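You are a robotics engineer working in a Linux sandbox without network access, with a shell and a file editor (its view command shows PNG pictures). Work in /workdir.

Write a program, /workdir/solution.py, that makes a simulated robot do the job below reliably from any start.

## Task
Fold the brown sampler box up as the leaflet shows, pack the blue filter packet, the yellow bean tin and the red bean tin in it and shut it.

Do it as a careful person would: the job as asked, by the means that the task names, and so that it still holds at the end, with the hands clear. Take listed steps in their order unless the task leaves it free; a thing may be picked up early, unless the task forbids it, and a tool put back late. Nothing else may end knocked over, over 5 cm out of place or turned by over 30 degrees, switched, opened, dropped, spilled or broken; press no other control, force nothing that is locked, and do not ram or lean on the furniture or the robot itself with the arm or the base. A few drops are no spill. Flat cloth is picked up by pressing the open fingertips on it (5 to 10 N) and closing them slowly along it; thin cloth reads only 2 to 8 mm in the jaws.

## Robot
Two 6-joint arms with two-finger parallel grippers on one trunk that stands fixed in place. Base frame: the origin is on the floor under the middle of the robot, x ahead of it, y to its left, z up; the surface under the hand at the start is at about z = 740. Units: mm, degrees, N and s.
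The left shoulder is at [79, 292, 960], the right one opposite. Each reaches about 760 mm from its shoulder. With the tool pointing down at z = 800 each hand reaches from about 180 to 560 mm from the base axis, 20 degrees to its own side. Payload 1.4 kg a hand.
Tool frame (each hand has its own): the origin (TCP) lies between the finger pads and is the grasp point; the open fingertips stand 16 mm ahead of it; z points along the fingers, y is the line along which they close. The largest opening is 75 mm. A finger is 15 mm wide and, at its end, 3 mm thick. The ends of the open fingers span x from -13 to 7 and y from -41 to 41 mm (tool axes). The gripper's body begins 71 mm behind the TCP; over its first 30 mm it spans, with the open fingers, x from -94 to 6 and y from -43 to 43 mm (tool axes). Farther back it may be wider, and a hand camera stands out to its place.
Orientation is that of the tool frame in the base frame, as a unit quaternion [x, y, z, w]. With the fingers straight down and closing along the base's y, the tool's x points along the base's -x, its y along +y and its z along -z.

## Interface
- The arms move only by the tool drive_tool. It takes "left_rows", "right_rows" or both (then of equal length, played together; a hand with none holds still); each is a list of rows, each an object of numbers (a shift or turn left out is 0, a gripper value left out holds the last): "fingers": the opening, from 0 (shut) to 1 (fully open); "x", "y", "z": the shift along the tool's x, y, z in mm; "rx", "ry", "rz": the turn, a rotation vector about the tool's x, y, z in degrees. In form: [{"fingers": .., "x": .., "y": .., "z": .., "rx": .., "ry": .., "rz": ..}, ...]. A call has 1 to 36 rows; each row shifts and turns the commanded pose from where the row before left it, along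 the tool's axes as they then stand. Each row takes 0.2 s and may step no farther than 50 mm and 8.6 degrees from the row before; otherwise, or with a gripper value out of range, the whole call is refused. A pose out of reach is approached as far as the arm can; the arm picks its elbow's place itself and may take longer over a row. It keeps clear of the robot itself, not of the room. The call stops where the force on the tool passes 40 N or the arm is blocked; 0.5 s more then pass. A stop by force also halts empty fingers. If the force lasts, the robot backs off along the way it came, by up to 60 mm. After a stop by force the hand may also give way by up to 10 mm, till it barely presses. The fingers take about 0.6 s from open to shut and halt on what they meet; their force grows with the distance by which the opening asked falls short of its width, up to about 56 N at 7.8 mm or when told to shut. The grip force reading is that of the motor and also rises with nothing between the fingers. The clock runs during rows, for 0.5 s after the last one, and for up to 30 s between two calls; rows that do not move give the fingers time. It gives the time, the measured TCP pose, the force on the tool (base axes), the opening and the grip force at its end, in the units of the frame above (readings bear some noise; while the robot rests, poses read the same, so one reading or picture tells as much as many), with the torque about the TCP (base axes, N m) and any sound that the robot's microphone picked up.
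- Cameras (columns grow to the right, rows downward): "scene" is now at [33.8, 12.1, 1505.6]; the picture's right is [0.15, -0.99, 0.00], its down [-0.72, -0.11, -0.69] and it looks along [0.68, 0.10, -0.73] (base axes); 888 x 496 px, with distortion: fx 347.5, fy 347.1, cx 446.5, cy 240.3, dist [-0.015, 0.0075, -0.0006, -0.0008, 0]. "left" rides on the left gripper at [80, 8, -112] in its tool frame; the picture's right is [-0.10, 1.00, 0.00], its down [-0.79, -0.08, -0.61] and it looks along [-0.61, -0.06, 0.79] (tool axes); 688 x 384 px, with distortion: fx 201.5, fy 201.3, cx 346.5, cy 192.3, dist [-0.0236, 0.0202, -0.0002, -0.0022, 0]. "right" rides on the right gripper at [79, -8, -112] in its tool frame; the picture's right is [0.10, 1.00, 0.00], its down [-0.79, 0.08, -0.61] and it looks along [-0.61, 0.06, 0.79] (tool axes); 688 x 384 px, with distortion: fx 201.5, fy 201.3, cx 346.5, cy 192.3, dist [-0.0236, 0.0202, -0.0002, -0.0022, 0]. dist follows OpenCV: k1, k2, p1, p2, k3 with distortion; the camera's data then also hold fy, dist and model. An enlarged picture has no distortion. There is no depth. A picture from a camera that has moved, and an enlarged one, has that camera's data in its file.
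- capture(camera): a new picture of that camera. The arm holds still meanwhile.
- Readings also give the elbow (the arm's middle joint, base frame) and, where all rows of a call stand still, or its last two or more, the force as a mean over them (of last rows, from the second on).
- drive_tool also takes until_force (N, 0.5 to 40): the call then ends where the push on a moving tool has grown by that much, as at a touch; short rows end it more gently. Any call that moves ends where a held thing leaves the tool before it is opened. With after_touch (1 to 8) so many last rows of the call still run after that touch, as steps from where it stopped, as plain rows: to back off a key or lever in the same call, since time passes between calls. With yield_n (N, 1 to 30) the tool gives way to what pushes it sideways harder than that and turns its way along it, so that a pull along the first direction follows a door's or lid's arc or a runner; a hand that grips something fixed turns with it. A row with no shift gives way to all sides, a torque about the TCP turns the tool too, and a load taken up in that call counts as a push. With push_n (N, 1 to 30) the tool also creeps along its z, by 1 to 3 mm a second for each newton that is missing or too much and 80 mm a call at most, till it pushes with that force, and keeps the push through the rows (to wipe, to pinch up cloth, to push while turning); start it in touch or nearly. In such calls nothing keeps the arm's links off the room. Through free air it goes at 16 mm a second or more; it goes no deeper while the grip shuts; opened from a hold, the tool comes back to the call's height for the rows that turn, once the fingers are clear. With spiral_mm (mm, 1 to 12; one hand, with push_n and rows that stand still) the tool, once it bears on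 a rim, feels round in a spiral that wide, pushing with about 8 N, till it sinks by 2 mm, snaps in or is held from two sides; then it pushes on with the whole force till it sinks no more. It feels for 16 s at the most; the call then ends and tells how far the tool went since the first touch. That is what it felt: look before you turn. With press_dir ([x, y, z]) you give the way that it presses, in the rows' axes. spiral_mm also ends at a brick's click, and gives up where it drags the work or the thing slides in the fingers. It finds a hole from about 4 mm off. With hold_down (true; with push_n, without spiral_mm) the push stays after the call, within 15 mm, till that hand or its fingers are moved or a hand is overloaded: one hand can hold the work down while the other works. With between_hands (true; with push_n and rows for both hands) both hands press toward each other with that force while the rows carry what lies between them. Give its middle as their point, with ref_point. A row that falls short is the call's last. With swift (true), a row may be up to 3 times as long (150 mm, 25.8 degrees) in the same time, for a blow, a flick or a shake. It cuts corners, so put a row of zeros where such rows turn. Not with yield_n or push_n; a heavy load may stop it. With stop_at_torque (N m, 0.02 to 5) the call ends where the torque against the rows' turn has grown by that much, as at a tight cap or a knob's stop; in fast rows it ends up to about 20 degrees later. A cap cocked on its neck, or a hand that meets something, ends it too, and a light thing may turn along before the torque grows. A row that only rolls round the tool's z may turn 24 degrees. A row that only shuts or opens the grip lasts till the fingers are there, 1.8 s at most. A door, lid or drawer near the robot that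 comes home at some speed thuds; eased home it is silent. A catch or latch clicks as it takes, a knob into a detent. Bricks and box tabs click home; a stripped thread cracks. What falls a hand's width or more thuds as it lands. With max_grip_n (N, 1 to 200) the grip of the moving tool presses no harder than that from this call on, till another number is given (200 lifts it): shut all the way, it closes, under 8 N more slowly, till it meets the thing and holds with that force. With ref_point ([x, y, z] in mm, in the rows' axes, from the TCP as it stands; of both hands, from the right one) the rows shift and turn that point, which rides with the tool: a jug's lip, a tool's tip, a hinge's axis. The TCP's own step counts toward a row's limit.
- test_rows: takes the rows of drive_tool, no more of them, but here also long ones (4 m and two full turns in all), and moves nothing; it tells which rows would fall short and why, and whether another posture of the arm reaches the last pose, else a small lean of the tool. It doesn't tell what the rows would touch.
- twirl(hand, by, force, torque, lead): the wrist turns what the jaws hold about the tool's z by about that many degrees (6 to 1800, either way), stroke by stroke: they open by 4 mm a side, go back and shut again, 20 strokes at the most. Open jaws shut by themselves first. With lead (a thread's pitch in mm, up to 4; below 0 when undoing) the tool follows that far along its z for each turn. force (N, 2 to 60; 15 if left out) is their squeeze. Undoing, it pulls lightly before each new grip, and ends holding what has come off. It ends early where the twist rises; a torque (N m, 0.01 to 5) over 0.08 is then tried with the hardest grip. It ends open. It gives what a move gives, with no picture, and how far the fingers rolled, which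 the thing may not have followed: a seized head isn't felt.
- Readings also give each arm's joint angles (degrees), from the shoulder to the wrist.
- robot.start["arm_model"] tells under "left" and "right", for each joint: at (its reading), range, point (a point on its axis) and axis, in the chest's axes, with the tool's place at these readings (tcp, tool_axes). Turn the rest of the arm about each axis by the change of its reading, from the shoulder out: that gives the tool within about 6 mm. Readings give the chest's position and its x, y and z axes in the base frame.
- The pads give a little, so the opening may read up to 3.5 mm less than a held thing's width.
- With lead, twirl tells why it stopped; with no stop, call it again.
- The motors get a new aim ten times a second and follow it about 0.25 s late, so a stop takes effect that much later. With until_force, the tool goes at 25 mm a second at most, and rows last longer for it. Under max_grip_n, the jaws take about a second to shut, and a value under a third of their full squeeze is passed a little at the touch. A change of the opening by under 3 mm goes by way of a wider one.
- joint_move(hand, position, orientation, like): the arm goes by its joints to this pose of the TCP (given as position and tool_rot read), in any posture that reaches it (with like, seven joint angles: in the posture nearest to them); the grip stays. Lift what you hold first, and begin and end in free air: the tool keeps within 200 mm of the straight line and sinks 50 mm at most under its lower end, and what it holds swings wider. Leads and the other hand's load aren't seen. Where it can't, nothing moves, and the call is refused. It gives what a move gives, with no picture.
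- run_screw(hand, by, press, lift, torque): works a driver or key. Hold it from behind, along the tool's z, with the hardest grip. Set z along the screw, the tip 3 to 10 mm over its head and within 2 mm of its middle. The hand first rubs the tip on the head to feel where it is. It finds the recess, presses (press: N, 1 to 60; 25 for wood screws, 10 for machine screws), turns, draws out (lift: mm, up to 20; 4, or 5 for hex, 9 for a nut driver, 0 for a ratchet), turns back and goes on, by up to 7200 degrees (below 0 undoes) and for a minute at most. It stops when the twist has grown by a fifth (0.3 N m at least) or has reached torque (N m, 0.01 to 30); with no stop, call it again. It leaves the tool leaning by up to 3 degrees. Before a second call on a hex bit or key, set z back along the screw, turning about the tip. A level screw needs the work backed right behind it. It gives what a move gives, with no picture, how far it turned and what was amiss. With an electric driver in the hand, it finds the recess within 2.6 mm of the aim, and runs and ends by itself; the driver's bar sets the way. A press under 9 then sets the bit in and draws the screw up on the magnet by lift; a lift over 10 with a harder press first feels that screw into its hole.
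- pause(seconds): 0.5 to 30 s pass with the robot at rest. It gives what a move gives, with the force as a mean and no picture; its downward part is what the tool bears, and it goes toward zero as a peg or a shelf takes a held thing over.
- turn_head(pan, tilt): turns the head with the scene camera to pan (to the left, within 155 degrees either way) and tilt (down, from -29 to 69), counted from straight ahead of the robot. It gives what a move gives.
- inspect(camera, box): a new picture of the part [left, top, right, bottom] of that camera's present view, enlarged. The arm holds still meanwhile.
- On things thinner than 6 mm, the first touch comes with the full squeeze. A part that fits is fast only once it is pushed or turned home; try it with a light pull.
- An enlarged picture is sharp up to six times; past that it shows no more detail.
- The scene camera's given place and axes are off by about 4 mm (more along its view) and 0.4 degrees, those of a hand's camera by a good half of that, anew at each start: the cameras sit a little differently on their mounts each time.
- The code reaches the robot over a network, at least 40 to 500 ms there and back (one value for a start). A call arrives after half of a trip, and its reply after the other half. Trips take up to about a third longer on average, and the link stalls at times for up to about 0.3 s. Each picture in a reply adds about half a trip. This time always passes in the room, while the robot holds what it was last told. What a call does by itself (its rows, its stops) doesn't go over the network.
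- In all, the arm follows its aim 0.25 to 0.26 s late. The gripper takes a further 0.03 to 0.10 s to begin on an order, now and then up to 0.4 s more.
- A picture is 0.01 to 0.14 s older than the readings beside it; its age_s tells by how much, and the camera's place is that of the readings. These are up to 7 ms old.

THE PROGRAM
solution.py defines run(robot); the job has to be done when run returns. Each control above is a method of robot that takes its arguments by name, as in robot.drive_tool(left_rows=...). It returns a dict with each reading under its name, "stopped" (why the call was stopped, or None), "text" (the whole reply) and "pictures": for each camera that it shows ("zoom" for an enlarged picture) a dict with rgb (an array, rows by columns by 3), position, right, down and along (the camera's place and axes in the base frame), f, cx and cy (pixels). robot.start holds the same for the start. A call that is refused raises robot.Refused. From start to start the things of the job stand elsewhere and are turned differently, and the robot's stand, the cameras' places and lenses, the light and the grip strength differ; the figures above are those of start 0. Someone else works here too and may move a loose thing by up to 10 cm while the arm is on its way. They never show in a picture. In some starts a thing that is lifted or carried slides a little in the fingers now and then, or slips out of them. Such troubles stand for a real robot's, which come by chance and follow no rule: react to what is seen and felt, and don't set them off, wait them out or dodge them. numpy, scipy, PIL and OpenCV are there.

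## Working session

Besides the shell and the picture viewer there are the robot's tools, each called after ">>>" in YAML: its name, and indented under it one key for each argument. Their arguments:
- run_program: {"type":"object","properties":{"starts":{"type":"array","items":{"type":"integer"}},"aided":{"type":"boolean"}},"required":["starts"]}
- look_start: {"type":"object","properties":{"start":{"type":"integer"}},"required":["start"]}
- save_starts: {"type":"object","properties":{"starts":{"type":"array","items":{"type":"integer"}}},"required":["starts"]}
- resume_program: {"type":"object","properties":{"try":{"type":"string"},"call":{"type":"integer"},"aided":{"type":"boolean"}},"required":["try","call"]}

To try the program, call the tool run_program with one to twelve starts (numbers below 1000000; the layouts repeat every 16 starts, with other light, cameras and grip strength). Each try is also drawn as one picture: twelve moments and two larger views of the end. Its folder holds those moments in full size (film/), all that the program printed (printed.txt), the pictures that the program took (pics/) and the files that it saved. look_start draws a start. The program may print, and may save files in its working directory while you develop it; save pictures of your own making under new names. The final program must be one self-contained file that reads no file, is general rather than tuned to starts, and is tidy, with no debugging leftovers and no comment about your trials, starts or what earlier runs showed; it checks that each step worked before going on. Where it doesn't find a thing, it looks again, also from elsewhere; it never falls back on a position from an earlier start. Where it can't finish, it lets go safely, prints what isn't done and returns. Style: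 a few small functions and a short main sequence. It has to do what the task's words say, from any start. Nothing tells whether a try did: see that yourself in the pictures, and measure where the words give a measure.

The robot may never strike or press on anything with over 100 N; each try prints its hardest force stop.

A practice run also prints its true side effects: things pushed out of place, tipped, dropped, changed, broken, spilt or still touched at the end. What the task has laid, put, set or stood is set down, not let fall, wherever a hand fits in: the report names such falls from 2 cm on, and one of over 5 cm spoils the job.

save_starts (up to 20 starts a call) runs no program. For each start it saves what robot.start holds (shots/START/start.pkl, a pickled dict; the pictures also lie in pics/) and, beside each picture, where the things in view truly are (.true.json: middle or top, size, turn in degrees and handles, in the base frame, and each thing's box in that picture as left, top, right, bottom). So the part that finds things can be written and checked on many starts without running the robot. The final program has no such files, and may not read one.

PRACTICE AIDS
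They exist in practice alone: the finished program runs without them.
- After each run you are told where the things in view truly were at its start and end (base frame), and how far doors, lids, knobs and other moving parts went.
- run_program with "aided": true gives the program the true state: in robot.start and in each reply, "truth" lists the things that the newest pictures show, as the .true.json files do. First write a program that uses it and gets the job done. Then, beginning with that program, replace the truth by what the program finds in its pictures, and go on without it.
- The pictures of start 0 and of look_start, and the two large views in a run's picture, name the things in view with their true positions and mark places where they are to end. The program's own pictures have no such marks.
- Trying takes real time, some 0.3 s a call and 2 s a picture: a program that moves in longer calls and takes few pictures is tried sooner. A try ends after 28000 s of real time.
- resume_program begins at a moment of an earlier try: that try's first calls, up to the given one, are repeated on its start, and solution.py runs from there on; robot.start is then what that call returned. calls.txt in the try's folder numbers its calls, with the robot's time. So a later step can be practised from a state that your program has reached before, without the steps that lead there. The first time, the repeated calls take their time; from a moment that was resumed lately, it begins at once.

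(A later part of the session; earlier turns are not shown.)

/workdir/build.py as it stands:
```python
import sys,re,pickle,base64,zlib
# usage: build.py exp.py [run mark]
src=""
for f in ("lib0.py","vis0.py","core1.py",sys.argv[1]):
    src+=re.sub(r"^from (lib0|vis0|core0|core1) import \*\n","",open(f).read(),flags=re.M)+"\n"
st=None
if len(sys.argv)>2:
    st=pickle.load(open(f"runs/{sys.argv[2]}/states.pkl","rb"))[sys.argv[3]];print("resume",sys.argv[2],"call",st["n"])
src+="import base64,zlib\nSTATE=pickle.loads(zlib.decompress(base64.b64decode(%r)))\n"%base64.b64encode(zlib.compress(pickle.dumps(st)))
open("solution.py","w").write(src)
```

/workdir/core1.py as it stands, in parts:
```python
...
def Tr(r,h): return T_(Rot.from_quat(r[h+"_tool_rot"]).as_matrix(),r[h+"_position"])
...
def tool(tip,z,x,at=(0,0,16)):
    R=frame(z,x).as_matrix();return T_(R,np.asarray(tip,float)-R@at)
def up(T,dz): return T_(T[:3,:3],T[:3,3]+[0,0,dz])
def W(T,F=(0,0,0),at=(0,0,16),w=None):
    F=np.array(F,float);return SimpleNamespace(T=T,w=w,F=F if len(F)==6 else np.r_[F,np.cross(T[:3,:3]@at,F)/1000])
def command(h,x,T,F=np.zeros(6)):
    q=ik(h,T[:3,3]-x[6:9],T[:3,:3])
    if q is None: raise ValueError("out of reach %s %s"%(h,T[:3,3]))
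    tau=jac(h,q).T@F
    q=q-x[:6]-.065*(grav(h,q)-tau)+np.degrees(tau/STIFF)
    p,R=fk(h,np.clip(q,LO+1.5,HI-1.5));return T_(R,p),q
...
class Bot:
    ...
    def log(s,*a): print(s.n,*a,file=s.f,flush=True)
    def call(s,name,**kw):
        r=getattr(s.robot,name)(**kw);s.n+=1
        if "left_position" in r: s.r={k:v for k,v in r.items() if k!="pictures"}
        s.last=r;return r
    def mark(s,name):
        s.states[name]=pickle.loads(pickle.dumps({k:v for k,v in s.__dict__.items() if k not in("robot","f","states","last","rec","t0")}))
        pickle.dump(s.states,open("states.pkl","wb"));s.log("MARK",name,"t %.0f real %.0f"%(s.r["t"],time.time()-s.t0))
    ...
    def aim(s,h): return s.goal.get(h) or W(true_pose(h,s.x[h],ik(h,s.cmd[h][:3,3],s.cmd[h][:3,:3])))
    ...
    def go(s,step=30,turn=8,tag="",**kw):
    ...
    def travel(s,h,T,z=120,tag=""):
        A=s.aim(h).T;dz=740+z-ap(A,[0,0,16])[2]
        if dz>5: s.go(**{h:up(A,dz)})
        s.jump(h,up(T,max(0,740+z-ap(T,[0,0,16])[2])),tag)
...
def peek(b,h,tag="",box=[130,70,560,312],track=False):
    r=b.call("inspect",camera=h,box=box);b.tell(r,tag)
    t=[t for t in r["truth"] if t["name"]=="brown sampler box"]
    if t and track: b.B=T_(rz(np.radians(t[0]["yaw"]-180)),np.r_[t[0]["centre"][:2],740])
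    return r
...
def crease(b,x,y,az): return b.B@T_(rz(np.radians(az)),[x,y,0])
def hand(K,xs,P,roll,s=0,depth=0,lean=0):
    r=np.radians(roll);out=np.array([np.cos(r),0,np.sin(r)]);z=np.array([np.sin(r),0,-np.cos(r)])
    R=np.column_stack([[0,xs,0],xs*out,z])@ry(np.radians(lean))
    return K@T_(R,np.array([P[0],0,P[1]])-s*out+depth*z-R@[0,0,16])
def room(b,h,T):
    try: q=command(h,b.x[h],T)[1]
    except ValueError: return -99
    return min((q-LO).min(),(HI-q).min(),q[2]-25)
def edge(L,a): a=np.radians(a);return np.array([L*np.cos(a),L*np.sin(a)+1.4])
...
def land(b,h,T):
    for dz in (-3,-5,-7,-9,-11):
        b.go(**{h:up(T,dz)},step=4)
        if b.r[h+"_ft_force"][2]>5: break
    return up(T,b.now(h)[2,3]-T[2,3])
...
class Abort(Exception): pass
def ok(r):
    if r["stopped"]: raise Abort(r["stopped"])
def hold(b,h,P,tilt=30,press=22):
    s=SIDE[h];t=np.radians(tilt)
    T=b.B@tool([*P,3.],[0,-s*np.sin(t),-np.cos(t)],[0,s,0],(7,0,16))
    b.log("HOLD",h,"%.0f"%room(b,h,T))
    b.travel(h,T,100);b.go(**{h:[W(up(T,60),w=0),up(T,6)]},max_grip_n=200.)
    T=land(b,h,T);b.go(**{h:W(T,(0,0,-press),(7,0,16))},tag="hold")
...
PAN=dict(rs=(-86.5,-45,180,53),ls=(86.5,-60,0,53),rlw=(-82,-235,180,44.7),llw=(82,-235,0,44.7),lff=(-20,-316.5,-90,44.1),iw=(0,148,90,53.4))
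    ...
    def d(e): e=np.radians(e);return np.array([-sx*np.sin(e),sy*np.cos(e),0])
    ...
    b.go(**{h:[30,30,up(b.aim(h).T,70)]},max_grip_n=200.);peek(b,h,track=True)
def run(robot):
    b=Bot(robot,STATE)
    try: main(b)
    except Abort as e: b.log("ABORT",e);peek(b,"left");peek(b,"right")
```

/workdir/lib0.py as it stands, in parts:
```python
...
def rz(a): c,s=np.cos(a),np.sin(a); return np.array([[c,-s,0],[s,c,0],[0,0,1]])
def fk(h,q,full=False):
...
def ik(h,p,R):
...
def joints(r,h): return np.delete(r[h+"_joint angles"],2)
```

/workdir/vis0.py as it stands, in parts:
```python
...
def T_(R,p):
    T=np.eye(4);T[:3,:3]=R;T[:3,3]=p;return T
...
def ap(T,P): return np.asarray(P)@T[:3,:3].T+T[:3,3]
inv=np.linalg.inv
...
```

>>> resume_program:
  try: "006_start6"
  call: 48
  aided: true

```text
start 6: the program crashed; ended at 124 s after 28 calls; force stops 0; side effects: sampler right side is still touched; picture: runs/029_start6/film.png
truly, at the start (base frame, mm): brown sampler box middle [429.0, -128.0, 741.0], turned 177.0 degrees; blue filter packet middle [647.0, -15.0, 749.0], turned -3.0 degrees; brown sampler box inside top [429.0, -130.0, 743.0], turned 177.0 degrees; yellow bean tin middle [262.0, 92.0, 750.0], turned 103.0 degrees; red bean tin middle [657.0, 79.0, 750.0], turned -140.0 degrees; brown sampler box right side middle [316.0, -122.0, 741.0], turned to 0.0 degrees (shut 90.0, open 0.0); brown sampler box right back ear middle [310.0, -239.0, 741.0], turned to 0.0 degrees (shut 90.0, open 0.0); brown sampler box back wall middle [423.0, -246.0, 741.0], turned to -0.0 degrees (shut 90.0, open 0.0); brown sampler box right front ear middle [323.0, -5.0, 741.0], turned to -0.0 degrees (shut 90.0, open 0.0); brown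 sampler box front wall middle [436.0, -10.0, 741.0], turned to -0.0 degrees (shut 90.0, open 0.0); brown sampler box left side middle [542.0, -135.0, 741.0], turned to 0.0 degrees (shut 90.0, open 0.0); brown sampler box left back ear middle [535.0, -252.0, 741.0], turned to 0.0 degrees (shut 90.0, open 0.0); brown sampler box right lid wing middle [313.0, -357.0, 741.0], turned to 0.0 degrees (shut 90.0, open 0.0); brown sampler box inner wall middle [439.0, 49.0, 741.0], turned to -0.0 degrees (shut 90.0, open 0.0); brown sampler box wall top middle [438.0, 20.0, 741.0], turned to -0.0 degrees (shut 90.0, open 0.0); brown sampler box lid middle [416.0, -359.0, 741.0], turned to 0.0 degrees (shut 90.0, open 0.0)
truly, at the end (base frame, mm): brown sampler box middle [391.0, -101.0, 742.0], turned 179.0 degrees; blue filter packet middle [647.0, -15.0, 749.0], turned -3.0 degrees; brown sampler box inside top [391.0, -102.0, 743.0], turned 179.0 degrees; yellow bean tin middle [262.0, 92.0, 750.0], turned 103.0 degrees; red bean tin middle [657.0, 79.0, 750.0], turned -140.0 degrees; brown sampler box right side middle [304.0, -99.0, 769.0], turned to 88.0 degrees (shut 90.0, open 0.0); brown sampler box right back ear middle [302.0, -217.0, 769.0], turned to 0.1 degrees (shut 90.0, open 0.0); brown sampler box back wall middle [389.0, -219.0, 742.0], turned to -0.1 degrees (shut 90.0, open 0.0); brown sampler box right front ear middle [306.0, 18.0, 769.0], turned to 0.0 degrees (shut 90.0, open 0.0); brown sampler box front wall middle [393.0, 18.0, 742.0], turned to 0.2 degrees (shut 90.0, open 0.0); brown sampler box right lid wing middle [285.0, -334.0, 742.0], turned to 0.0 degrees (shut 90.0, open 0.0); brown sampler box lid middle [387.0, -332.0, 742.0], turned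 to 0.1 degrees (shut 90.0, open 0.0); brown sampler box left side middle [504.0, -102.0, 742.0], turned to 1.3 degrees (shut 90.0, open 0.0); brown sampler box left back ear middle [502.0, -220.0, 742.0], turned to 0.1 degrees (shut 90.0, open 0.0); brown sampler box wall top middle [394.0, 48.0, 742.0], turned to -0.0 degrees (shut 90.0, open 0.0); brown sampler box inner wall middle [394.0, 77.0, 742.0], turned to -0.0 degrees (shut 90.0, open 0.0)
truly, parts that move: brown sampler box right side turns from 90 (shut) to 0 (open) degrees: 0 at the start, 0 to 88 on the way, 88 at the end; brown sampler box right back ear turns from 90 (shut) to 0 (open) degrees: 0 at the start, 0 to 0.1 on the way, 0.1 at the end; brown sampler box back wall turns from 90 (shut) to 0 (open) degrees: -0 at the start, -0.1 to 0.4 on the way, -0.1 at the end; brown sampler box right front ear turns from 90 (shut) to 0 (open) degrees: -0 at the start, -0 to -0 on the way, 0 at the end; brown sampler box front wall turns from 90 (shut) to 0 (open) degrees: -0 at the start, -0 to 0.4 on the way, 0.2 at the end; brown sampler box left side turns from 90 (shut) to 0 (open) degrees: 0 at the start, 0 to 1.5 on the way, 1.3 at the end; brown sampler box left back ear turns from 90 (shut) to 0 (open) degrees: 0 at the start, 0 to 0.1 on the way, 0.1 at the end; brown sampler box right lid wing turns from 90 (shut) to 0 (open) degrees: 0 at the start, 0 to 0 on the way, 0 at the end
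Traceback (most recent call last):
  File "solution.py", line 370, in run
    try: main(b)
         ~~~~^^^
  File "solution.py", line 375, in main
    fold(b,"rs",150,16,(0,75),HOME)
    ~~~~^^^^^^^^^^^^^^^^^^^^^^^^^^^
  File "solution.py", line 338, in fold
    hold(b,"left",P,tilt);over(b,h,K,L,xs,goal,dwell);peek(b,h,track=True);unhold(b,"left");b.mark(name)
    ~~~~^^^^^^^^^^^^^^^^^
  File "solution.py", line 308, in hold
    b.travel(h,T,100);b.go(**{h:[W(up(T,60),w=0),up(T,6)]},max_grip_n=200.)
    ~~~~~~~~^^^^^^^^^
  File "solution.py", line 232, in travel
    s.jump(h,up(T,max(0,740+z-ap(T,[0,0,16])[2])),tag)
    ~~~~~~^^^^^^^^^^^^^^^^^^^^^^^^^^^^^^^^^^^^^^^^^^^^
  File "solution.py", line 226, in jump
    r=s.call("joint_move",hand=h,position=list(map(float,C[:3,3])),orientation=list(map(float,Rot.from_matrix(C[:3,:3]).as_quat())),like=list(map(float,np.insert(q,2,0))))
  File "solution.py", line 179, in call
    r=getattr(s.robot,name)(**kw);s.n+=1
Refused: it found no way there; nothing moved
```

```bash
cd /workdir && cut -c1-170 $(ls -d runs/* | tail -1)/log.txt | grep -v -e press -e squeeze; tail -5 runs/029_start6/calls.txt | cut -c1-400; grep -h "keeps\|clear\|robot itself" runs/*/log.txt | cut -c1-330 | sort | uniq | head
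```

```text
49 TRY pinch rs
55 roll v 64.1 r tip [-97.5 -42.6  14.2] e [ 4.5  2.4 -3.6] 1.3 F [-1  2 20] w 50.4 g 0.0 
58    SEE  rs=11.4 | [-4.2  0.2  1. ] 0 0
58 TRY pinch rs
65 roll v 60.3 r tip [-97.9 -44.4  18.7] e [-0.7  0.6 -2.2] 0.7 F [-4 -1 18] w 53.7 g 4.0 
68    SEE  rs=27.2 | [6.  0.3 2. ] 0 0
68 TRY clamp rs 1
71 grip r tip [-108.9  -44.1   12.2] e [5.  0.9 4.5] 1.4 F [-4  3 12] w 19.0 g 21.0 
72 raise r tip [-83.2 -46.4  36.2] e [ 3.3 -1.4  1.2] 1.0 F [-2 -2  1] w 2.7 g 24.8 
73 clamp r tip [-82.9 -45.6  36.3] e [ 3.6 -0.6  1.3] 1.1 F [-2 -1  1] w 2.5 g 52.2 
74 slide r tip [-127.6  -22.4   33.4] e [ 3.8  1.5 -1.7] 1.0 F [2 2 0] w 2.0 g 51.8 
75    SEE  ls=1.3 rs=88.0 | [ 6. -1.  2.] -1 0
75 HOLD left 66
71 118.1 s drive_tool
72 120.5 s drive_tool
73 121.5 s drive_tool
74 123.3 s drive_tool
75 123.6 s inspect
```

View /workdir/runs/029_start6/film.png

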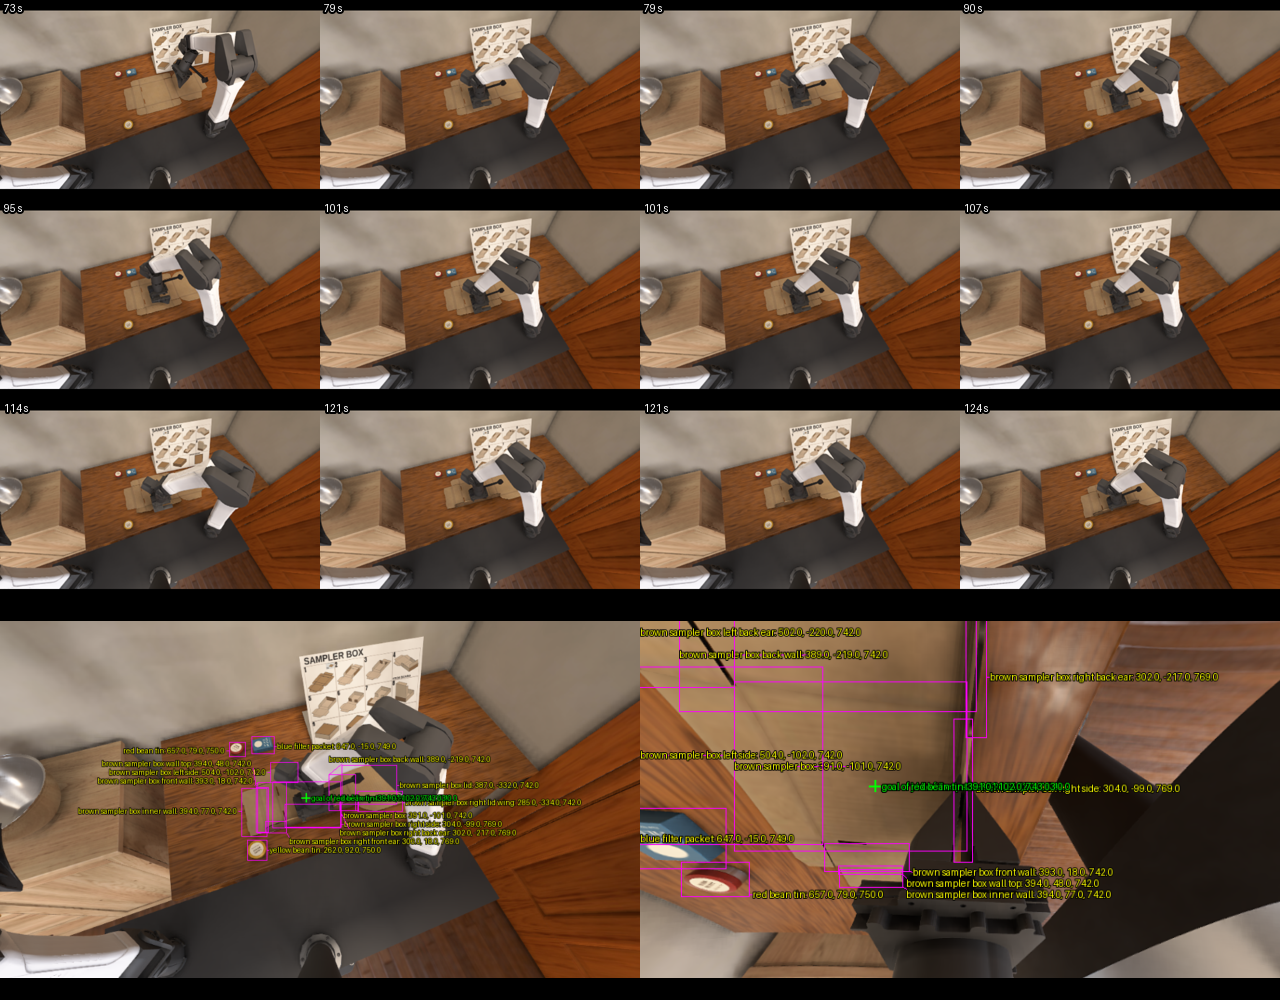

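```bash
cd /workdir && cat > e13.py <<'EOF'
def rows_for(b,h,way):
    C0=Tr(b.r,h);rr=[]
    for T in way:
        C,q=command(h,b.x[h],T);D=inv(C0)@C;C0=C
        rr.append(dict(zip(("x","y","z","rx","ry","rz"),map(float,np.r_[D[:3,3],np.degrees(Rot.from_matrix(D[:3,:3]).as_rotvec())]))))
    return rr
def main(b):
    b.call("pause",seconds=.5);b.B=T_(rz(0),[391,-101,740])
    for tilt in (0,30,45):
      for z in (3,100):
        for X in (0,50):
            t=np.radians(tilt)
            way=[b.B@tool([X,Y,z],[0,-np.sin(t),-np.cos(t)],[0,1,0],(7,0,16)) for Y in np.arange(300,-41,-10)]
            r=b.call("test_rows",left_rows=rows_for(b,"left",way));b.log(tilt,z,X,r["text"][:420])
EOF
python3 build.py e13.py 006_start6 cal
```

```text
resume 006_start6 call 48
```

>>> resume_program:
  try: "029_start6"
  call: 74
  aided: true

```text
start 6: the program crashed; ended at 115 s after 1 calls; force stops 2, the hardest at 40 N; side effects: none; picture: runs/030_start6/film.png
truly, at the start (base frame, mm): brown sampler box middle [429.0, -128.0, 741.0], turned 177.0 degrees; blue filter packet middle [647.0, -15.0, 749.0], turned -3.0 degrees; brown sampler box inside top [429.0, -130.0, 743.0], turned 177.0 degrees; yellow bean tin middle [262.0, 92.0, 750.0], turned 103.0 degrees; red bean tin middle [657.0, 79.0, 750.0], turned -140.0 degrees; brown sampler box right side middle [316.0, -122.0, 741.0], turned to 0.0 degrees (shut 90.0, open 0.0); brown sampler box right back ear middle [310.0, -239.0, 741.0], turned to 0.0 degrees (shut 90.0, open 0.0); brown sampler box back wall middle [423.0, -246.0, 741.0], turned to -0.0 degrees (shut 90.0, open 0.0); brown sampler box right front ear middle [323.0, -5.0, 741.0], turned to -0.0 degrees (shut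 90.0, open 0.0); brown sampler box front wall middle [436.0, -10.0, 741.0], turned to -0.0 degrees (shut 90.0, open 0.0); brown sampler box left side middle [542.0, -135.0, 741.0], turned to 0.0 degrees (shut 90.0, open 0.0); brown sampler box left back ear middle [535.0, -252.0, 741.0], turned to 0.0 degrees (shut 90.0, open 0.0); brown sampler box right lid wing middle [313.0, -357.0, 741.0], turned to 0.0 degrees (shut 90.0, open 0.0); brown sampler box inner wall middle [439.0, 49.0, 741.0], turned to -0.0 degrees (shut 90.0, open 0.0); brown sampler box wall top middle [438.0, 20.0, 741.0], turned to -0.0 degrees (shut 90.0, open 0.0); brown sampler box lid middle [416.0, -359.0, 741.0], turned to 0.0 degrees (shut 90.0, open 0.0)
truly, at the end (base frame, mm): brown sampler box middle [433.0, -132.0, 741.0], turned 177.0 degrees; blue filter packet middle [647.0, -15.0, 749.0], turned -3.0 degrees; brown sampler box inside top [432.0, -134.0, 743.0], turned 177.0 degrees; yellow bean tin middle [262.0, 92.0, 750.0], turned 103.0 degrees; red bean tin middle [657.0, 79.0, 750.0], turned -140.0 degrees; brown sampler box right side middle [320.0, -125.0, 742.0], turned to 0.0 degrees (shut 90.0, open 0.0); brown sampler box right back ear middle [313.0, -243.0, 742.0], turned to 0.1 degrees (shut 90.0, open 0.0); brown sampler box right front ear middle [326.0, -8.0, 742.0], turned to 0.0 degrees (shut 90.0, open 0.0); brown sampler box back wall middle [426.0, -250.0, 741.0], turned to 0.0 degrees (shut 90.0, open 0.0); brown sampler box front wall middle [439.0, -14.0, 742.0], turned to 0.1 degrees (shut 90.0, open 0.0); brown sampler box right lid wing middle [317.0, -360.0, 742.0], turned to 0.0 degrees (shut 90.0, open 0.0); brown sampler box wall top middle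 [441.0, 16.0, 742.0], turned to -0.0 degrees (shut 90.0, open 0.0); brown sampler box inner wall middle [443.0, 45.0, 742.0], turned to -0.0 degrees (shut 90.0, open 0.0); brown sampler box lid middle [419.0, -363.0, 741.0], turned to -0.0 degrees (shut 90.0, open 0.0); brown sampler box left side middle [546.0, -138.0, 742.0], turned to 0.1 degrees (shut 90.0, open 0.0); brown sampler box left back ear middle [539.0, -256.0, 742.0], turned to 0.1 degrees (shut 90.0, open 0.0)
truly, parts that move: brown sampler box right side turns from 90 (shut) to 0 (open) degrees: 0 at the start, 0 to 0.1 on the way, 0 at the end; brown sampler box right back ear turns from 90 (shut) to 0 (open) degrees: 0 at the start, 0 to 0.1 on the way, 0.1 at the end; brown sampler box back wall turns from 90 (shut) to 0 (open) degrees: -0 at the start, -0 to 0.1 on the way, 0 at the end; brown sampler box right front ear turns from 90 (shut) to 0 (open) degrees: -0 at the start, -0 to -0 on the way, 0 at the end; brown sampler box front wall turns from 90 (shut) to 0 (open) degrees: -0 at the start, -0 to 0.2 on the way, 0.1 at the end; brown sampler box left side turns from 90 (shut) to 0 (open) degrees: 0 at the start, 0 to 0.1 on the way, 0.1 at the end; brown sampler box left back ear turns from 90 (shut) to 0 (open) degrees: 0 at the start, 0 to 0.1 on the way, 0.1 at the end; brown sampler box right lid wing turns from 90 (shut) to 0 (open) degrees: 0 at the start, 0 to 0 on the way, 0 at the end
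Traceback (most recent call last):
  File "solution.py", line 370, in run
    try: main(b)
         ~~~~^^^
  File "solution.py", line 386, in main
    r=b.call("test_rows",left_rows=rows_for(b,"left",way));b.log(tilt,z,X,r["text"][:420])
                                   ~~~~~~~~^^^^^^^^^^^^^^
  File "solution.py", line 376, in rows_for
    C,q=command(h,b.x[h],T);D=inv(C0)@C;C0=C
        ~~~~~~~^^^^^^^^^^^^
  File "solution.py", line 158, in command
    if q is None: raise ValueError("out of reach %s %s"%(h,T[:3,3]))
                  ^^^^^^^^^^^^^^^^^^^^^^^^^^^^^^^^^^^^^^^^^^^^^^^^^^
ValueError: out of reach left [391. -78. 759.]
```

```bash
cd /workdir && cut -c1-440 $(ls -d runs/* | tail -1)/log.txt
```

```text
(no output)
```

```bash
cd /workdir && cat > e13.py <<'EOF'
def rows_for(b,h,way):
    C0=Tr(b.r,h);rr=[];Q=[]
    for T in way:
        if room(b,h,T)<0: continue
        C,q=command(h,b.x[h],T);D=inv(C0)@C;C0=C;Q.append(q)
        rr.append(dict(zip(("x","y","z","rx","ry","rz"),map(float,np.r_[D[:3,3],np.degrees(Rot.from_matrix(D[:3,:3]).as_rotvec())]))))
    return rr,Q
def main(b):
    out=[];rng=np.random.default_rng(0)
    for P,xd,zd in (((330,-60,800),(0,-1,0),(0,0,-1)),((400,-40,800),(-1,0,0),(0,0,-1)),((380,-40,800),(0,-1,0),(0,.5,-.87)),((360,-40,800),(-.6,.8,0),(0,0,-1))):
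        b.travel("right",tool(P,zd,xd),120);b.go(right=tool(P,zd,xd));qr=joints(b.r,"right")
        for i in range(40):
            t=np.radians(rng.choice([0,0,20,35,50]));az=np.radians(rng.uniform(20,250));x=P[0]+rng.uniform(-100,100);z=rng.uniform(760,900)
            way=[tool([x,y,z],[0,-np.sin(t),-np.cos(t)],[np.cos(az),np.sin(az),0]) for y in np.r_[330,np.arange(250,-90,-10)]]
            rr,Q=rows_for(b,"left",way)
            if len(rr)<5: continue
            r=b.call("test_rows",left_rows=rr);out.append((qr,Q,r["text"]))
            if i<2: b.log(r["text"][:600])
    pickle.dump(out,open("probe.pkl","wb"))
EOF
python3 build.py e13.py 006_start6 cal
```

```text
resume 006_start6 call 48
```

>>> resume_program:
  try: "006_start6"
  call: 48
  aided: false

```text
start 6: the program ran to its end; ended at 162 s after 169 calls; force stops 0; side effects: none; picture: runs/031_start6/film.png
truly, at the start (base frame, mm): brown sampler box middle [429.0, -128.0, 741.0], turned 177.0 degrees; blue filter packet middle [647.0, -15.0, 749.0], turned -3.0 degrees; brown sampler box inside top [429.0, -130.0, 743.0], turned 177.0 degrees; yellow bean tin middle [262.0, 92.0, 750.0], turned 103.0 degrees; red bean tin middle [657.0, 79.0, 750.0], turned -140.0 degrees; brown sampler box right side middle [316.0, -122.0, 741.0], turned to 0.0 degrees (shut 90.0, open 0.0); brown sampler box right back ear middle [310.0, -239.0, 741.0], turned to 0.0 degrees (shut 90.0, open 0.0); brown sampler box back wall middle [423.0, -246.0, 741.0], turned to -0.0 degrees (shut 90.0, open 0.0); brown sampler box right front ear middle [323.0, -5.0, 741.0], turned to -0.0 degrees (shut 90.0, open 0.0); brown sampler box front wall middle [436.0, -10.0, 741.0], turned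 to -0.0 degrees (shut 90.0, open 0.0); brown sampler box left side middle [542.0, -135.0, 741.0], turned to 0.0 degrees (shut 90.0, open 0.0); brown sampler box left back ear middle [535.0, -252.0, 741.0], turned to 0.0 degrees (shut 90.0, open 0.0); brown sampler box right lid wing middle [313.0, -357.0, 741.0], turned to 0.0 degrees (shut 90.0, open 0.0); brown sampler box inner wall middle [439.0, 49.0, 741.0], turned to -0.0 degrees (shut 90.0, open 0.0); brown sampler box wall top middle [438.0, 20.0, 741.0], turned to -0.0 degrees (shut 90.0, open 0.0); brown sampler box lid middle [416.0, -359.0, 741.0], turned to 0.0 degrees (shut 90.0, open 0.0)
truly, at the end (base frame, mm): brown sampler box middle [429.0, -128.0, 741.0], turned 177.0 degrees; blue filter packet middle [647.0, -15.0, 749.0], turned -3.0 degrees; brown sampler box inside top [429.0, -130.0, 743.0], turned 177.0 degrees; yellow bean tin middle [262.0, 92.0, 750.0], turned 103.0 degrees; red bean tin middle [657.0, 79.0, 750.0], turned -140.0 degrees; brown sampler box right front ear middle [323.0, -5.0, 741.0], turned to -0.0 degrees (shut 90.0, open 0.0); brown sampler box front wall middle [436.0, -10.0, 741.0], turned to -0.0 degrees (shut 90.0, open 0.0); brown sampler box right side middle [316.0, -122.0, 741.0], turned to 0.0 degrees (shut 90.0, open 0.0); brown sampler box wall top middle [438.0, 20.0, 741.0], turned to -0.0 degrees (shut 90.0, open 0.0); brown sampler box inner wall middle [439.0, 49.0, 741.0], turned to -0.0 degrees (shut 90.0, open 0.0); brown sampler box left front ear middle [549.0, -17.0, 741.0], turned to -0.0 degrees (shut 90.0, open 0.0); brown sampler box right back ear middle [310.0, -239.0, 741.0], turned to 0.0 degrees (shut 90.0, open 0.0); brown sampler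 box left side middle [542.0, -135.0, 741.0], turned to 0.0 degrees (shut 90.0, open 0.0); brown sampler box back wall middle [423.0, -246.0, 741.0], turned to -0.0 degrees (shut 90.0, open 0.0); brown sampler box left back ear middle [535.0, -252.0, 741.0], turned to 0.0 degrees (shut 90.0, open 0.0); brown sampler box right lid wing middle [313.0, -357.0, 741.0], turned to 0.0 degrees (shut 90.0, open 0.0)
truly, parts that move: brown sampler box right side turns from 90 (shut) to 0 (open) degrees: 0 at the start, 0 to 0 on the way, 0 at the end; brown sampler box right back ear turns from 90 (shut) to 0 (open) degrees: 0 at the start, 0 to 0 on the way, 0 at the end; brown sampler box back wall turns from 90 (shut) to 0 (open) degrees: -0 at the start, -0 to -0 on the way, -0 at the end; brown sampler box right front ear turns from 90 (shut) to 0 (open) degrees: -0 at the start, -0 to -0 on the way, -0 at the end; brown sampler box front wall turns from 90 (shut) to 0 (open) degrees: -0 at the start, -0 to -0 on the way, -0 at the end; brown sampler box left side turns from 90 (shut) to 0 (open) degrees: 0 at the start, 0 to 0 on the way, 0 at the end; brown sampler box left back ear turns from 90 (shut) to 0 (open) degrees: 0 at the start, 0 to 0 on the way, 0 at the end; brown sampler box right lid wing turns from 90 (shut) to 0 (open) degrees: 0 at the start, 0 to 0 on the way, 0 at the end
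```

```bash
cd /workdir && cut -c1-640 $(ls -d runs/* | tail -1)/log.txt
```

```text
51 every row is in reach
52 left hand would fall short: row 26, 27, 28, 29, 30, 31, 32, 33, 34, 35 (row 26: the arm would meet the other arm; short by 5.0 mm and 0.0 degrees; no clear posture reaches the last pose from here)
93 left hand would fall short: row 17, 18, 19, 20, 21, 22 (row 17: the arm would meet the other arm; short by 6.0 mm and 0.0 degrees; no clear posture reaches the last pose from here; it does with the tool turned by [-27.0, 13.0, 0.0] degrees about the base axes)
94 left hand would fall short: row 22, 23, 24, 25, 26, 27, 28, 29, 30 (row 22: the arm would meet the other arm; short by 9.0 mm and 0.0 degrees; no clear posture reaches the last pose from here)
136 every row is in reach
137 left hand would fall short: row 33, 34, 35 (row 33: the arm would meet the other arm; short by 4.0 mm and 0.0 degrees; no clear posture reaches the last pose from here; it does with the tool turned by [-15.0, 2.0, -1.0] degrees about the base axes)
178 left hand would fall short: row 16, 17, 18, 19, 20, 21, 22, 23, 24, 25, 26, 27, 28, 29, 30, 31, 32 (row 16: the arm would meet the other arm; short by 10.0 mm and 0.0 degrees; no clear posture reaches the last pose from here)
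179 left hand would fall short: row 24, 25, 26, 27, 28, 29, 30, 31, 32, 33, 34, 35 (row 24: the arm would meet the other arm; short by 10.0 mm and 0.0 degrees; no clear posture reaches the last pose from here)
```

```bash
cd /workdir && cat > tmp/fitcap.py <<'EOF'
import sys,re;sys.path.insert(0,'/workdir')
from core1 import *
D=pickle.load(open('runs/031_start6/probe.pkl','rb'));S=[];free=[]
for qr,Q,t in D:
    m=re.search(r"row (\d+): the arm would meet the other arm; short by ([\d.]+) mm and ([\d.]+)",t)
    if not m: free.append((qr,Q[-1]));continue
    i=int(m[1])-1
    if i<2 or float(m[2])>11 or float(m[3])>.5: continue
    p,R=fk("left",Q[i]);q=ik("left",p+[0,float(m[2]),0],R);S.append((qr,q))
print(len(S),len(free))
def pts(h,q):
    P,A=fk(h,q,True);p,R=fk(h,q);return P,T_(R,p)
u=np.linspace(0,1,14)[:,None]
def seg(a,b): return np.array(a)*(1-u)+np.array(b)*u
def model(x,P,T):
    L=[(ap(T,seg(x[0:3],x[3:6])),x[6]),(ap(T,seg(x[7:10],x[10:13])),x[13]),(ap(T,seg(x[14:17],x[17:20])),x[20]),(seg(P[3],P[4]),x[21]),(seg(P[2],P[3]),x[22])]
    return np.vstack([a for a,r in L]),np.repeat([r for a,r in L],len(u))
G=[(pts("right",a),pts("left",b)) for a,b in S];Fr=[(pts("right",a),pts("left",b)) for a,b in free]
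def gap(x,g,who=False):
    a,ra=model(x,*g[0]);b,rb=model(x,*g[1]);d=np.linalg.norm(a[:,None]-b[None],axis=2)-ra[:,None]-rb[None]
    return np.array(np.unravel_index(d.argmin(),d.shape))//len(u) if who else d.min()
x0=np.array([0,0,0,-30,0,-70,35, -44,0,-86,-44,0,-166,70, 85,0,-122,80,0,-115,40, 55,55.])
best=None
for k in range(8):
    f=least_squares(lambda x:np.r_[[gap(x,g) for g in G],[min(0,gap(x,g)) for g in Fr],(x-x0)*.03],x0+np.random.default_rng(k).normal(0,8,len(x0))*(k>0),loss='soft_l1',max_nfev=40)
    if best is None or f.cost<best.cost: best=f
x=best.x;print(x[:7],x[7:14],x[14:21],x[21:]);e=np.array([gap(x,g) for g in G]);print(np.sort(e).round(0))
import collections;print(collections.Counter(tuple(sorted(gap(x,g,True))) for g in G))
EOF
python3 tmp/fitcap.py
```

```text
117 15
[-28.1 -60.5 -14.5 -28.3   9.5 -62.7   7.5] [  12.5  -14.7 -123.   -47.   -21.9 -170.2 -220.7] [ 105.8   26.7 -109.6   75.3   -7.8  -81.2  -10.3] [69.1  7.6]
[-19. -19. -18. -17. -16. -15. -14. -13. -12. -11. -11. -10. -10.  -9.  -9.  -9.  -9.  -9.  -8.  -7.  -7.  -7.  -6.  -6.  -6.  -6.  -6.  -6.  -5.  -5.  -4.  -4.  -4.  -4.  -3.  -3.  -3.  -2.  -2.
  -2.  -2.  -2.  -2.  -1.  -1.  -1.  -1.  -1.  -1.  -1.  -1.  -1.  -1.  -1.  -0.  -0.  -0.  -0.  -0.   0.   0.   0.   0.   1.   1.   1.   1.   1.   2.   3.   3.   3.   3.   4.   5.   5.   6.   6.
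   6.   6.   6.   6.   7.   7.   7.   7.   7.   7.   7.   7.   8.   8.   8.   9.   9.   9.   9.   9.  10.  10.  11.  11.  13.  13.  13.  14.  16.  16.  16.  19.  23.  23.  24.  24.  26.  29.  34.]
Counter({(np.int64(3), np.int64(3)): 88, (np.int64(0), np.int64(3)): 12, (np.int64(2), np.int64(3)): 10, (np.int64(0), np.int64(0)): 6, (np.int64(0), np.int64(2)): 1})
```

```bash
cd /workdir && cat >> tmp/fitcap.py <<'EOF'
EOF
python3 - <<'EOF'
src=open('/workdir/tmp/fitcap.py').read().split("x0=np.array")[0]
exec(src)
def model(x,P,T):
    L=[(ap(T,seg([x[0],0,x[1]],[x[2],0,x[3]])),x[4]),(ap(T,seg([x[5],0,x[6]],[x[7],0,x[8]])),x[9]),(ap(T,seg([x[10],0,x[11]],[x[10],0,x[11]])),x[12]),(seg(P[3],P[4]),x[13]),(seg(P[2],P[3]),x[14])]
    return np.vstack([a for a,r in L]),np.repeat([r for a,r in L],len(u))
u=np.linspace(0,1,9)[:,None]
x0=np.array([0,0,-30,-70,40, -44,-86,-44,-166,60, 80,-112,40, 60,60.])
lo=x0-90;lo[[4,9,12,13,14]]=0;hi=x0+90
res=[]
for k in range(14):
    f=least_squares(lambda x:np.r_[[gap(x,g) for g in G],(x-x0)*.02],np.clip(x0+np.random.default_rng(k).normal(0,15,len(x0))*(k>0),lo+1,hi-1),loss='soft_l1',f_scale=3,max_nfev=40,bounds=(lo,hi))
    res.append((f.cost,f.x))
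for c,x in sorted(res,key=lambda t:t[0])[:4]:
    e=np.array([gap(x,g) for g in G]);print(round(c),x[:5],x[5:10],x[10:13],x[13:],e.std(),np.median(abs(e)))
    import collections;print(collections.Counter(tuple(map(int,sorted(gap(x,g,True)))) for g in G))
# plain figures
for g in G[::6]:
    (Pa,Ta),(Pb,Tb)=g;print(Pb[5]-Pa[5],Pb[4]-Pa[4],Pb[3]-Pa[3],"x",Ta[:2,0],Tb[:2,0],"z",Ta[1,2].round(1),Tb[1,2].round(1))
EOF
```

```text
117 15
2503 [  2.9  56.9 -77.1 -14.2   9.7] [ -35.4 -132.3   41.2  -89.     3.7] [ 169.5 -193.7    0.8] [68.8 14. ] 12.690512284778634 7.050557208088151
Counter({(3, 3): 80, (0, 0): 13, (0, 3): 11, (2, 3): 6, (1, 3): 5, (0, 1): 2})
2517 [-23.1  -1.8 -27.5 -68.9  11.5] [ -65.4  -99.4  -44.6 -165.9   27.1] [ 79.  -93.2   0.6] [69.3  8.8] 13.069757356768317 6.192003906631186
Counter({(3, 3): 77, (1, 3): 17, (2, 3): 12, (0, 1): 4, (0, 0): 4, (1, 2): 1, (0, 3): 1, (0, 2): 1})
2561 [  8.4  84.5 -82.3 -83.5   6.8] [   1.7 -146.6   46.   -92.3    6.7] [   8.5 -183.1    6.8] [69.3 14.2] 13.036654285402529 6.881813225347997
Counter({(3, 3): 80, (1, 3): 13, (0, 3): 13, (0, 0): 10, (1, 1): 1})
2563 [ -58.9   17.7  -66.4 -116.1   11. ] [ -16.6 -131.3   30.1 -180.     7.1] [ 78.1 -92.2   0.9] [69.1  8.1] 13.201702552711364 6.845057815534517
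Counter({(3, 3): 83, (0, 3): 12, (2, 3): 11, (0, 0): 10, (0, 2): 1})
[84.  76.9 41.8] [128.1 138.9   4.2] [110.9 146.5   1.7] x [ 0. -1.] [-0.9 -0.3] z -0.0 -0.6
[ 80.6 171.9  93.6] [111.   91.1  93.1] [111.6  90.8  93.1] x [ 0. -1.] [-0.6  0.8] z -0.0 0.0
[ 37.8 117.  -15.1] [ 38.4 129.4 -19. ] [ 18.  141.6 -22.9] x [ 0. -1.] [0.1 0.8] z -0.0 -0.6
[ 43.9 173.5  92.4] [ 90.2 131.7  92.4] [ 90.9 131.5  92.4] x [ 0. -1.] [-1.  -0.1] z -0.0 0.0
[-85.2  52.7  72.9] [-52.2 127.7  26.7] [-74.5 146.9  20.6] x [ 0. -1.] [-0.7 -0.6] z -0.0 -0.6
[ 85.1 100.1 -33.6] [ 60.7 113.5 -30. ] [ 51.  118.8 -30.9] x [-1. -0.] [-0.4  0.9] z -0.0 -0.3
[-28.4  69.7  95.2] [-35.2 137.2  81.4] [-55.1 149.   77.6] x [-1. -0.] [-0.8  0.5] z -0.0 -0.6
[96.3 67.7 42.6] [ 97.3 130.   29.1] [ 88.6 134.1  28.4] x [-1. -0.] [-1.  -0.2] z -0.0 -0.3
[53.3 92.8 89.3] [ 41.  119.9  89.2] [ 41.8 119.9  89.2] x [-1. -0.] [-0.7 -0.7] z -0.0 0.0
[-22.   24.2   0.7] [-23.6 130.1 -39.2] [-43.5 141.9 -43. ] x [-1. -0.] [-0.9 -0.4] z -0.0 -0.6
[-81.4 103.7  17.7] [-41.5 120.9  17. ] [-22.4 132.7  20.4] x [ 0.  -0.9] [-0.9  0.5] z 0.5 0.0
[10.6 54.9 31. ] [ 48.1 121.   31.1] [ 67.1 133.   34.5] x [ 0.  -0.9] [-0.8 -0.6] z 0.5 0.0
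[-52.   59.9  76.5] [-44.1 115.6  81.3] [-38.  140.2  82.6] x [ 0.  -0.9] [-0.1  0.9] z 0.5 -0.3
[-69.8 -10.1  79.3] [-41.5 120.5  58.2] [-35.4 144.8  59.6] x [ 0.  -0.9] [-0.6 -0.8] z 0.5 -0.3
[64.7 52.9 70. ] [ 87.6 187.   47.5] [ 96.3 204.2  50.1] x [ 0.  -0.9] [-0.5 -0.8] z 0.5 -0.3
[-1.6  5.5 -6.9] [ 10.2 149.6 -48.2] [-22.9 171.5 -59.8] x [-0.6  0.8] [-0.9  0.3] z -0.0 -0.8
[ 82.7   6.1 -32.9] [ 90.9 119.1 -51.6] [ 79.8 125.9 -52.7] x [-0.6  0.8] [-0.8 -0.6] z -0.0 -0.3
[ 31.1 152.4  45.5] [ 17.5 140.3  44.3] [ 18.1 139.9  44.3] x [-0.6  0.8] [-0.3  1. ] z -0.0 0.0
[-8.4 16.8 67.3] [ -7.2 136.4  46.4] [-19.1 145.2  44.9] x [-0.6  0.8] [-0.6 -0.7] z -0.0 -0.3
[-12.3 152.9   5. ] [-16.2 145.1   3.8] [-15.5 144.6   3.8] x [-0.6  0.8] [-0.5  0.9] z -0.0 0.0
```

```bash
cd /workdir && python3 - <<'EOF'
s=open('core1.py').read()
s=s.replace("""    b.travel(h,T,100);b.go(**{h:[W(up(T,60),w=0),up(T,6)]},max_grip_n=200.)
""","""    off=T_(np.eye(3),[-30,120*s,0])@T if away else T
    b.travel(h,off,90);b.go(**{h:[W(up(T,75),w=0),up(T,6)]},max_grip_n=200.)
""").replace("def hold(b,h,P,tilt=30,press=22):","def hold(b,h,P,tilt=30,press=24,away=True):")
s=s.replace("def run(robot):",'''def sweep(b,name,goal,dwell,N=6,tilt=7,h="right",watch=True):
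    x,y,az,L=PAN[name];K=crease(b,x,y,az);r=L-16
    def pose(P,F=(0,0),t=0,w=60,xs=None):
        xs=xs or side;return W(hand(K,xs,P,-t,w/2),K[:3,:3]@[F[0],0,F[1]],(0,-xs*w/2,16),w)
    side=max((1,-1),key=lambda xs:min(room(b,h,pose(P,t=t,xs=xs).T) for P,t in(((L+7,0),tilt),((-r,20),0))))
    T=pose((L+7,0),t=tilt).T;b.log("SWEEP",name,side,"%.0f"%room(b,h,T))
    b.travel(h,T,75);b.go(**{h:[W(up(T,40),w=60),up(T,6)]},max_grip_n=200.)
    dz=land(b,h,T)[2,3]-T[2,3]
    ok(b.go(**{h:[pose((L+7,dz),(0,-3),tilt),pose((L-1,dz),(-N-3,-3),tilt)]},step=4,tag="edge"))
    ok(b.go(**{h:[pose(edge(L,a)-[1,1.4],(-N,1),tilt) for a in (4,10,18,26)]},step=5,tag="lift"))
    if watch: peek(b,"left")
    ok(b.go(**{h:[pose(edge(L,a)-[1,1.4],(-N,1),tilt) for a in (34,42)]+[pose((20,r),(-N,0),tilt,45),pose((1.4,r),(-4,0),0,30)]},step=7,tag="up"))
    if watch: peek(b,"left")
    def on(a,f):
        n=np.array([np.sin(np.radians(a)),-np.cos(np.radians(a))]);return pose(edge(r,a)+1.4*n,-n*f,0,30)
    ok(b.go(**{h:[on(a,4) for a in np.linspace(90,goal,8)[1:]]},step=8,tag="over"));peek(b,"left")
    if dwell: b.call("pause",seconds=dwell)
    b.go(**{h:[on(a,0) for a in np.linspace(goal,95,4)[1:]]+[pose((13,r),w=30),pose((13,r+60),w=30)]},step=20)
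    peek(b,h,track=True)
def run(robot):''')
open('core1.py','w').write(s)
EOF
cat > e14.py <<'EOF'
def main(b):
    b.go(right=75);PAN["rs"]=(-86.5,-50,180,53)
    hold(b,"left",(45,50),38,away=False)
    for N in (6,9,4):
        sweep(b,"rs",150,16,N=N)
        if b.ang["rs"]>60: break
    b.mark("rs")
EOF
python3 build.py e14.py 006_start6 cal
```

```text
resume 006_start6 call 48
```

>>> resume_program:
  try: "006_start6"
  call: 48
  aided: true

```text
start 6: the program ran to its end; ended at 190 s after 50 calls; force stops 0; side effects: sampler is still touched; picture: runs/032_start6/film.png
truly, at the start (base frame, mm): brown sampler box middle [429.0, -128.0, 741.0], turned 177.0 degrees; blue filter packet middle [647.0, -15.0, 749.0], turned -3.0 degrees; brown sampler box inside top [429.0, -130.0, 743.0], turned 177.0 degrees; yellow bean tin middle [262.0, 92.0, 750.0], turned 103.0 degrees; red bean tin middle [657.0, 79.0, 750.0], turned -140.0 degrees; brown sampler box right side middle [316.0, -122.0, 741.0], turned to 0.0 degrees (shut 90.0, open 0.0); brown sampler box right back ear middle [310.0, -239.0, 741.0], turned to 0.0 degrees (shut 90.0, open 0.0); brown sampler box back wall middle [423.0, -246.0, 741.0], turned to -0.0 degrees (shut 90.0, open 0.0); brown sampler box right front ear middle [323.0, -5.0, 741.0], turned to -0.0 degrees (shut 90.0, open 0.0); brown sampler box front wall middle [436.0, -10.0, 741.0], turned to -0.0 degrees (shut 90.0, open 0.0); brown sampler box left side middle [542.0, -135.0, 741.0], turned to 0.0 degrees (shut 90.0, open 0.0); brown sampler box left back ear middle [535.0, -252.0, 741.0], turned to 0.0 degrees (shut 90.0, open 0.0); brown sampler box right lid wing middle [313.0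, -357.0, 741.0], turned to 0.0 degrees (shut 90.0, open 0.0); brown sampler box inner wall middle [439.0, 49.0, 741.0], turned to -0.0 degrees (shut 90.0, open 0.0); brown sampler box wall top middle [438.0, 20.0, 741.0], turned to -0.0 degrees (shut 90.0, open 0.0); brown sampler box lid middle [416.0, -359.0, 741.0], turned to 0.0 degrees (shut 90.0, open 0.0)
truly, at the end (base frame, mm): brown sampler box middle [432.0, -131.0, 741.0], turned 178.0 degrees; blue filter packet middle [647.0, -15.0, 749.0], turned -3.0 degrees; brown sampler box inside top [432.0, -132.0, 743.0], turned 178.0 degrees; yellow bean tin middle [262.0, 92.0, 750.0], turned 103.0 degrees; red bean tin middle [657.0, 79.0, 750.0], turned -140.0 degrees; brown sampler box front wall middle [436.0, -12.0, 742.0], turned to 0.0 degrees (shut 90.0, open 0.0); brown sampler box left side middle [545.0, -134.0, 742.0], turned to 0.1 degrees (shut 90.0, open 0.0); brown sampler box left front ear middle [549.0, -17.0, 742.0], turned to 0.0 degrees (shut 90.0, open 0.0); brown sampler box wall top middle [437.0, 18.0, 742.0], turned to -0.0 degrees (shut 90.0, open 0.0); brown sampler box right side middle [319.0, -127.0, 742.0], turned to 0.5 degrees (shut 90.0, open 0.0); brown sampler box inner wall middle [438.0, 47.0, 742.0], turned to -0.0 degrees (shut 90.0, open 0.0); brown sampler box right back ear middle [316.0, -244.0, 742.0], turned to 0.0 degrees (shut 90.0, open 0.0); brown sampler box back wall middle [429.0, -249.0, 741.0], turned to 0.0 degrees (shut 90.0, open 0.0); brown sampler box right front ear middle [323.0, -9.0, 742.0], turned to 0.0 degrees (shut 90.0, open 0.0); brown sampler box left back ear middle [541.0, -252.0, 742.0], turned to 0.0 degrees (shut 90.0, open 0.0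); brown sampler box right lid wing middle [322.0, -362.0, 742.0], turned to 0.0 degrees (shut 90.0, open 0.0)
truly, parts that move: brown sampler box right side turns from 90 (shut) to 0 (open) degrees: 0 at the start, 0 to 0.5 on the way, 0.5 at the end; brown sampler box right back ear turns from 90 (shut) to 0 (open) degrees: 0 at the start, 0 to 0 on the way, 0 at the end; brown sampler box back wall turns from 90 (shut) to 0 (open) degrees: -0 at the start, -0 to -0 on the way, 0 at the end; brown sampler box right front ear turns from 90 (shut) to 0 (open) degrees: -0 at the start, -0 to -0 on the way, 0 at the end; brown sampler box front wall turns from 90 (shut) to 0 (open) degrees: -0 at the start, -0 to -0 on the way, 0 at the end; brown sampler box left side turns from 90 (shut) to 0 (open) degrees: 0 at the start, 0 to 0.1 on the way, 0.1 at the end; brown sampler box left back ear turns from 90 (shut) to 0 (open) degrees: 0 at the start, 0 to 0 on the way, 0 at the end; brown sampler box right lid wing turns from 90 (shut) to 0 (open) degrees: 0 at the start, 0 to 0 on the way, 0 at the end
```

```bash
cd /workdir && cut -c1-200 $(ls -d runs/* | tail -1)/log.txt
```

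```text
49 HOLD left 33
57 hold l tip [44.1 45.3  2.1] e [-0.9  0.8  1.9] 0.5 F [ 0  1 27] w 0.0 g 40.5 
57 SWEEP rs 1 43
61 edge r tip [-107.3  -50.     1.7] e [ 1.4 -0.  -0.7] 0.4 F [-10  -3   1] w 60.7 g 3.3 
62 lift r tip [-78.9 -42.1  32.2] e [24.4  7.9  5.4] 5.8 F [ 2  3 -2] w 60.3 g 0.0 
63    SEE   | [ 0.8 -0.5  1. ] 0 0
64 up r tip [-55.1 -46.3  39.3] e [17.8  3.7  2.3] 4.5 F [-4 -2  1] w 29.8 g 0.0 
65    SEE   | [ 0.8 -0.5  1. ] 0 0
66 over r tip [-33.3 -46.6  20.2] e [ 6.8  3.4 -0.9] 1.8 F [-2 -1  0] w 29.8 g 0.0 
67    SEE   | [ 0.8 -0.5  1. ] 0 0
70    SEE   | [ 0.8 -0.5  1. ] 0 0
70 SWEEP rs 1 43
75 edge r tip [-105.1  -50.7    2.2] e [ 3.6 -0.7 -0.1] 1.2 F [-11  -2   6] w 60.9 g 3.8 
76 lift r tip [-66.6 -37.5  35.7] e [36.7 12.5  8.8] 8.6 F [ 1  1 -1] w 60.2 g 0.1 
77    SEE   | [ 2.  -0.9  1. ] 1 0
78 up r tip [-54.2 -45.6  39.4] e [18.7  4.4  2.4] 4.3 F [-2 -2  1] w 30.2 g 0.0 
79    SEE   | [ 2.  -0.9  1. ] 1 0
80 over r tip [-33.1 -46.7  21.2] e [7.1 3.3 0.1] 2.0 F [1 1 1] w 30.2 g 0.0 
81    SEE   | [ 2.  -0.9  1. ] 1 0
84    SEE   | [ 2.  -0.9  1. ] 1 0
84 SWEEP rs 1 43
89 edge r tip [-107.1  -49.4    2.1] e [ 1.6  0.6 -0.2] 0.6 F [-6 -1 -1] w 60.3 g 2.5 
90 lift r tip [-86.  -44.   29.3] e [17.4  6.   2.4] 4.0 F [-1  0 -2] w 59.8 g 0.0 
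91    SEE   | [ 0. -0.  1.] 0 0
92 up r tip [-53.3 -45.2  39.3] e [19.6  4.8  2.3] 4.6 F [-3 -1  1] w 29.8 g 0.0 
93    SEE   | [ 0. -0.  1.] 0 0
94 over r tip [-33.8 -47.   20.4] e [ 6.3  3.  -0.7] 1.7 F [-3 -2  1] w 29.8 g 0.1 
95    SEE   | [ 0. -0.  1.] 0 0
98    SEE   | [ 0. -1.  1.] 0 0
98 MARK rs t 190 real 204
```

```bash
cd /workdir && cat > e14.py <<'EOF'
def trial(b,N,tilt,w,step,press,lean=0,h="right",xs=1,roll=0):
    x,y,az,L=PAN["rs"];K=crease(b,x,y,az);a0=b.ang.get("rs",0)
    def pose(P,F=(0,0),t=tilt): return W(hand(K,xs,P,-t,w/2,0,lean),K[:3,:3]@[F[0],0,F[1]],(0,-xs*w/2,16))
    T=pose((L+8,0)).T;b.log("TRIAL",N,tilt,w,step,press,lean,roll)
    b.go(**{h:[up(b.aim(h).T,15),W(up(T,35),w=w),up(T,6)]})
    dz=land(b,h,T)[2,3]-T[2,3]
    b.go(**{h:[pose((L+8,dz),(0,-press)),pose((L,dz),(-N-press*.7,-press))]},step=4,tag="edge")
    b.go(**{h:[pose((L,dz),(-N,0))]+[pose(edge(L,a)-[0,1.4-dz],(-N,0),tilt-roll*a/16) for a in (4,8,12,16)]},step=step,tag="lift")
    peek(b,"left",track=True)
    b.go(**{h:[pose(edge(L,16),(0,0)),pose(edge(L,16)+[15,5],(0,0))]})
def main(b):
    b.go(right=75);PAN["rs"]=(-86.5,-50,180,53)
    hold(b,"left",(45,50),38,away=False)
    K=crease(b,-86.5,-50,180);b.travel("right",hand(K,1,(60,20),0,37),75)
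    for v in ((6,3,75,1,8),(2,3,75,1,5),(15,3,75,2,10),(6,3,75,40,8),(6,25,30,1,10),(6,45,20,1,10),(15,35,20,4,20),(6,3,75,1,8,-25),(6,3,75,1,8,12),(10,15,50,1,10,-25),(10,0,75,2,15)):
        trial(b,*v)
EOF
python3 build.py e14.py 006_start6 cal
```

```text
resume 006_start6 call 48
```

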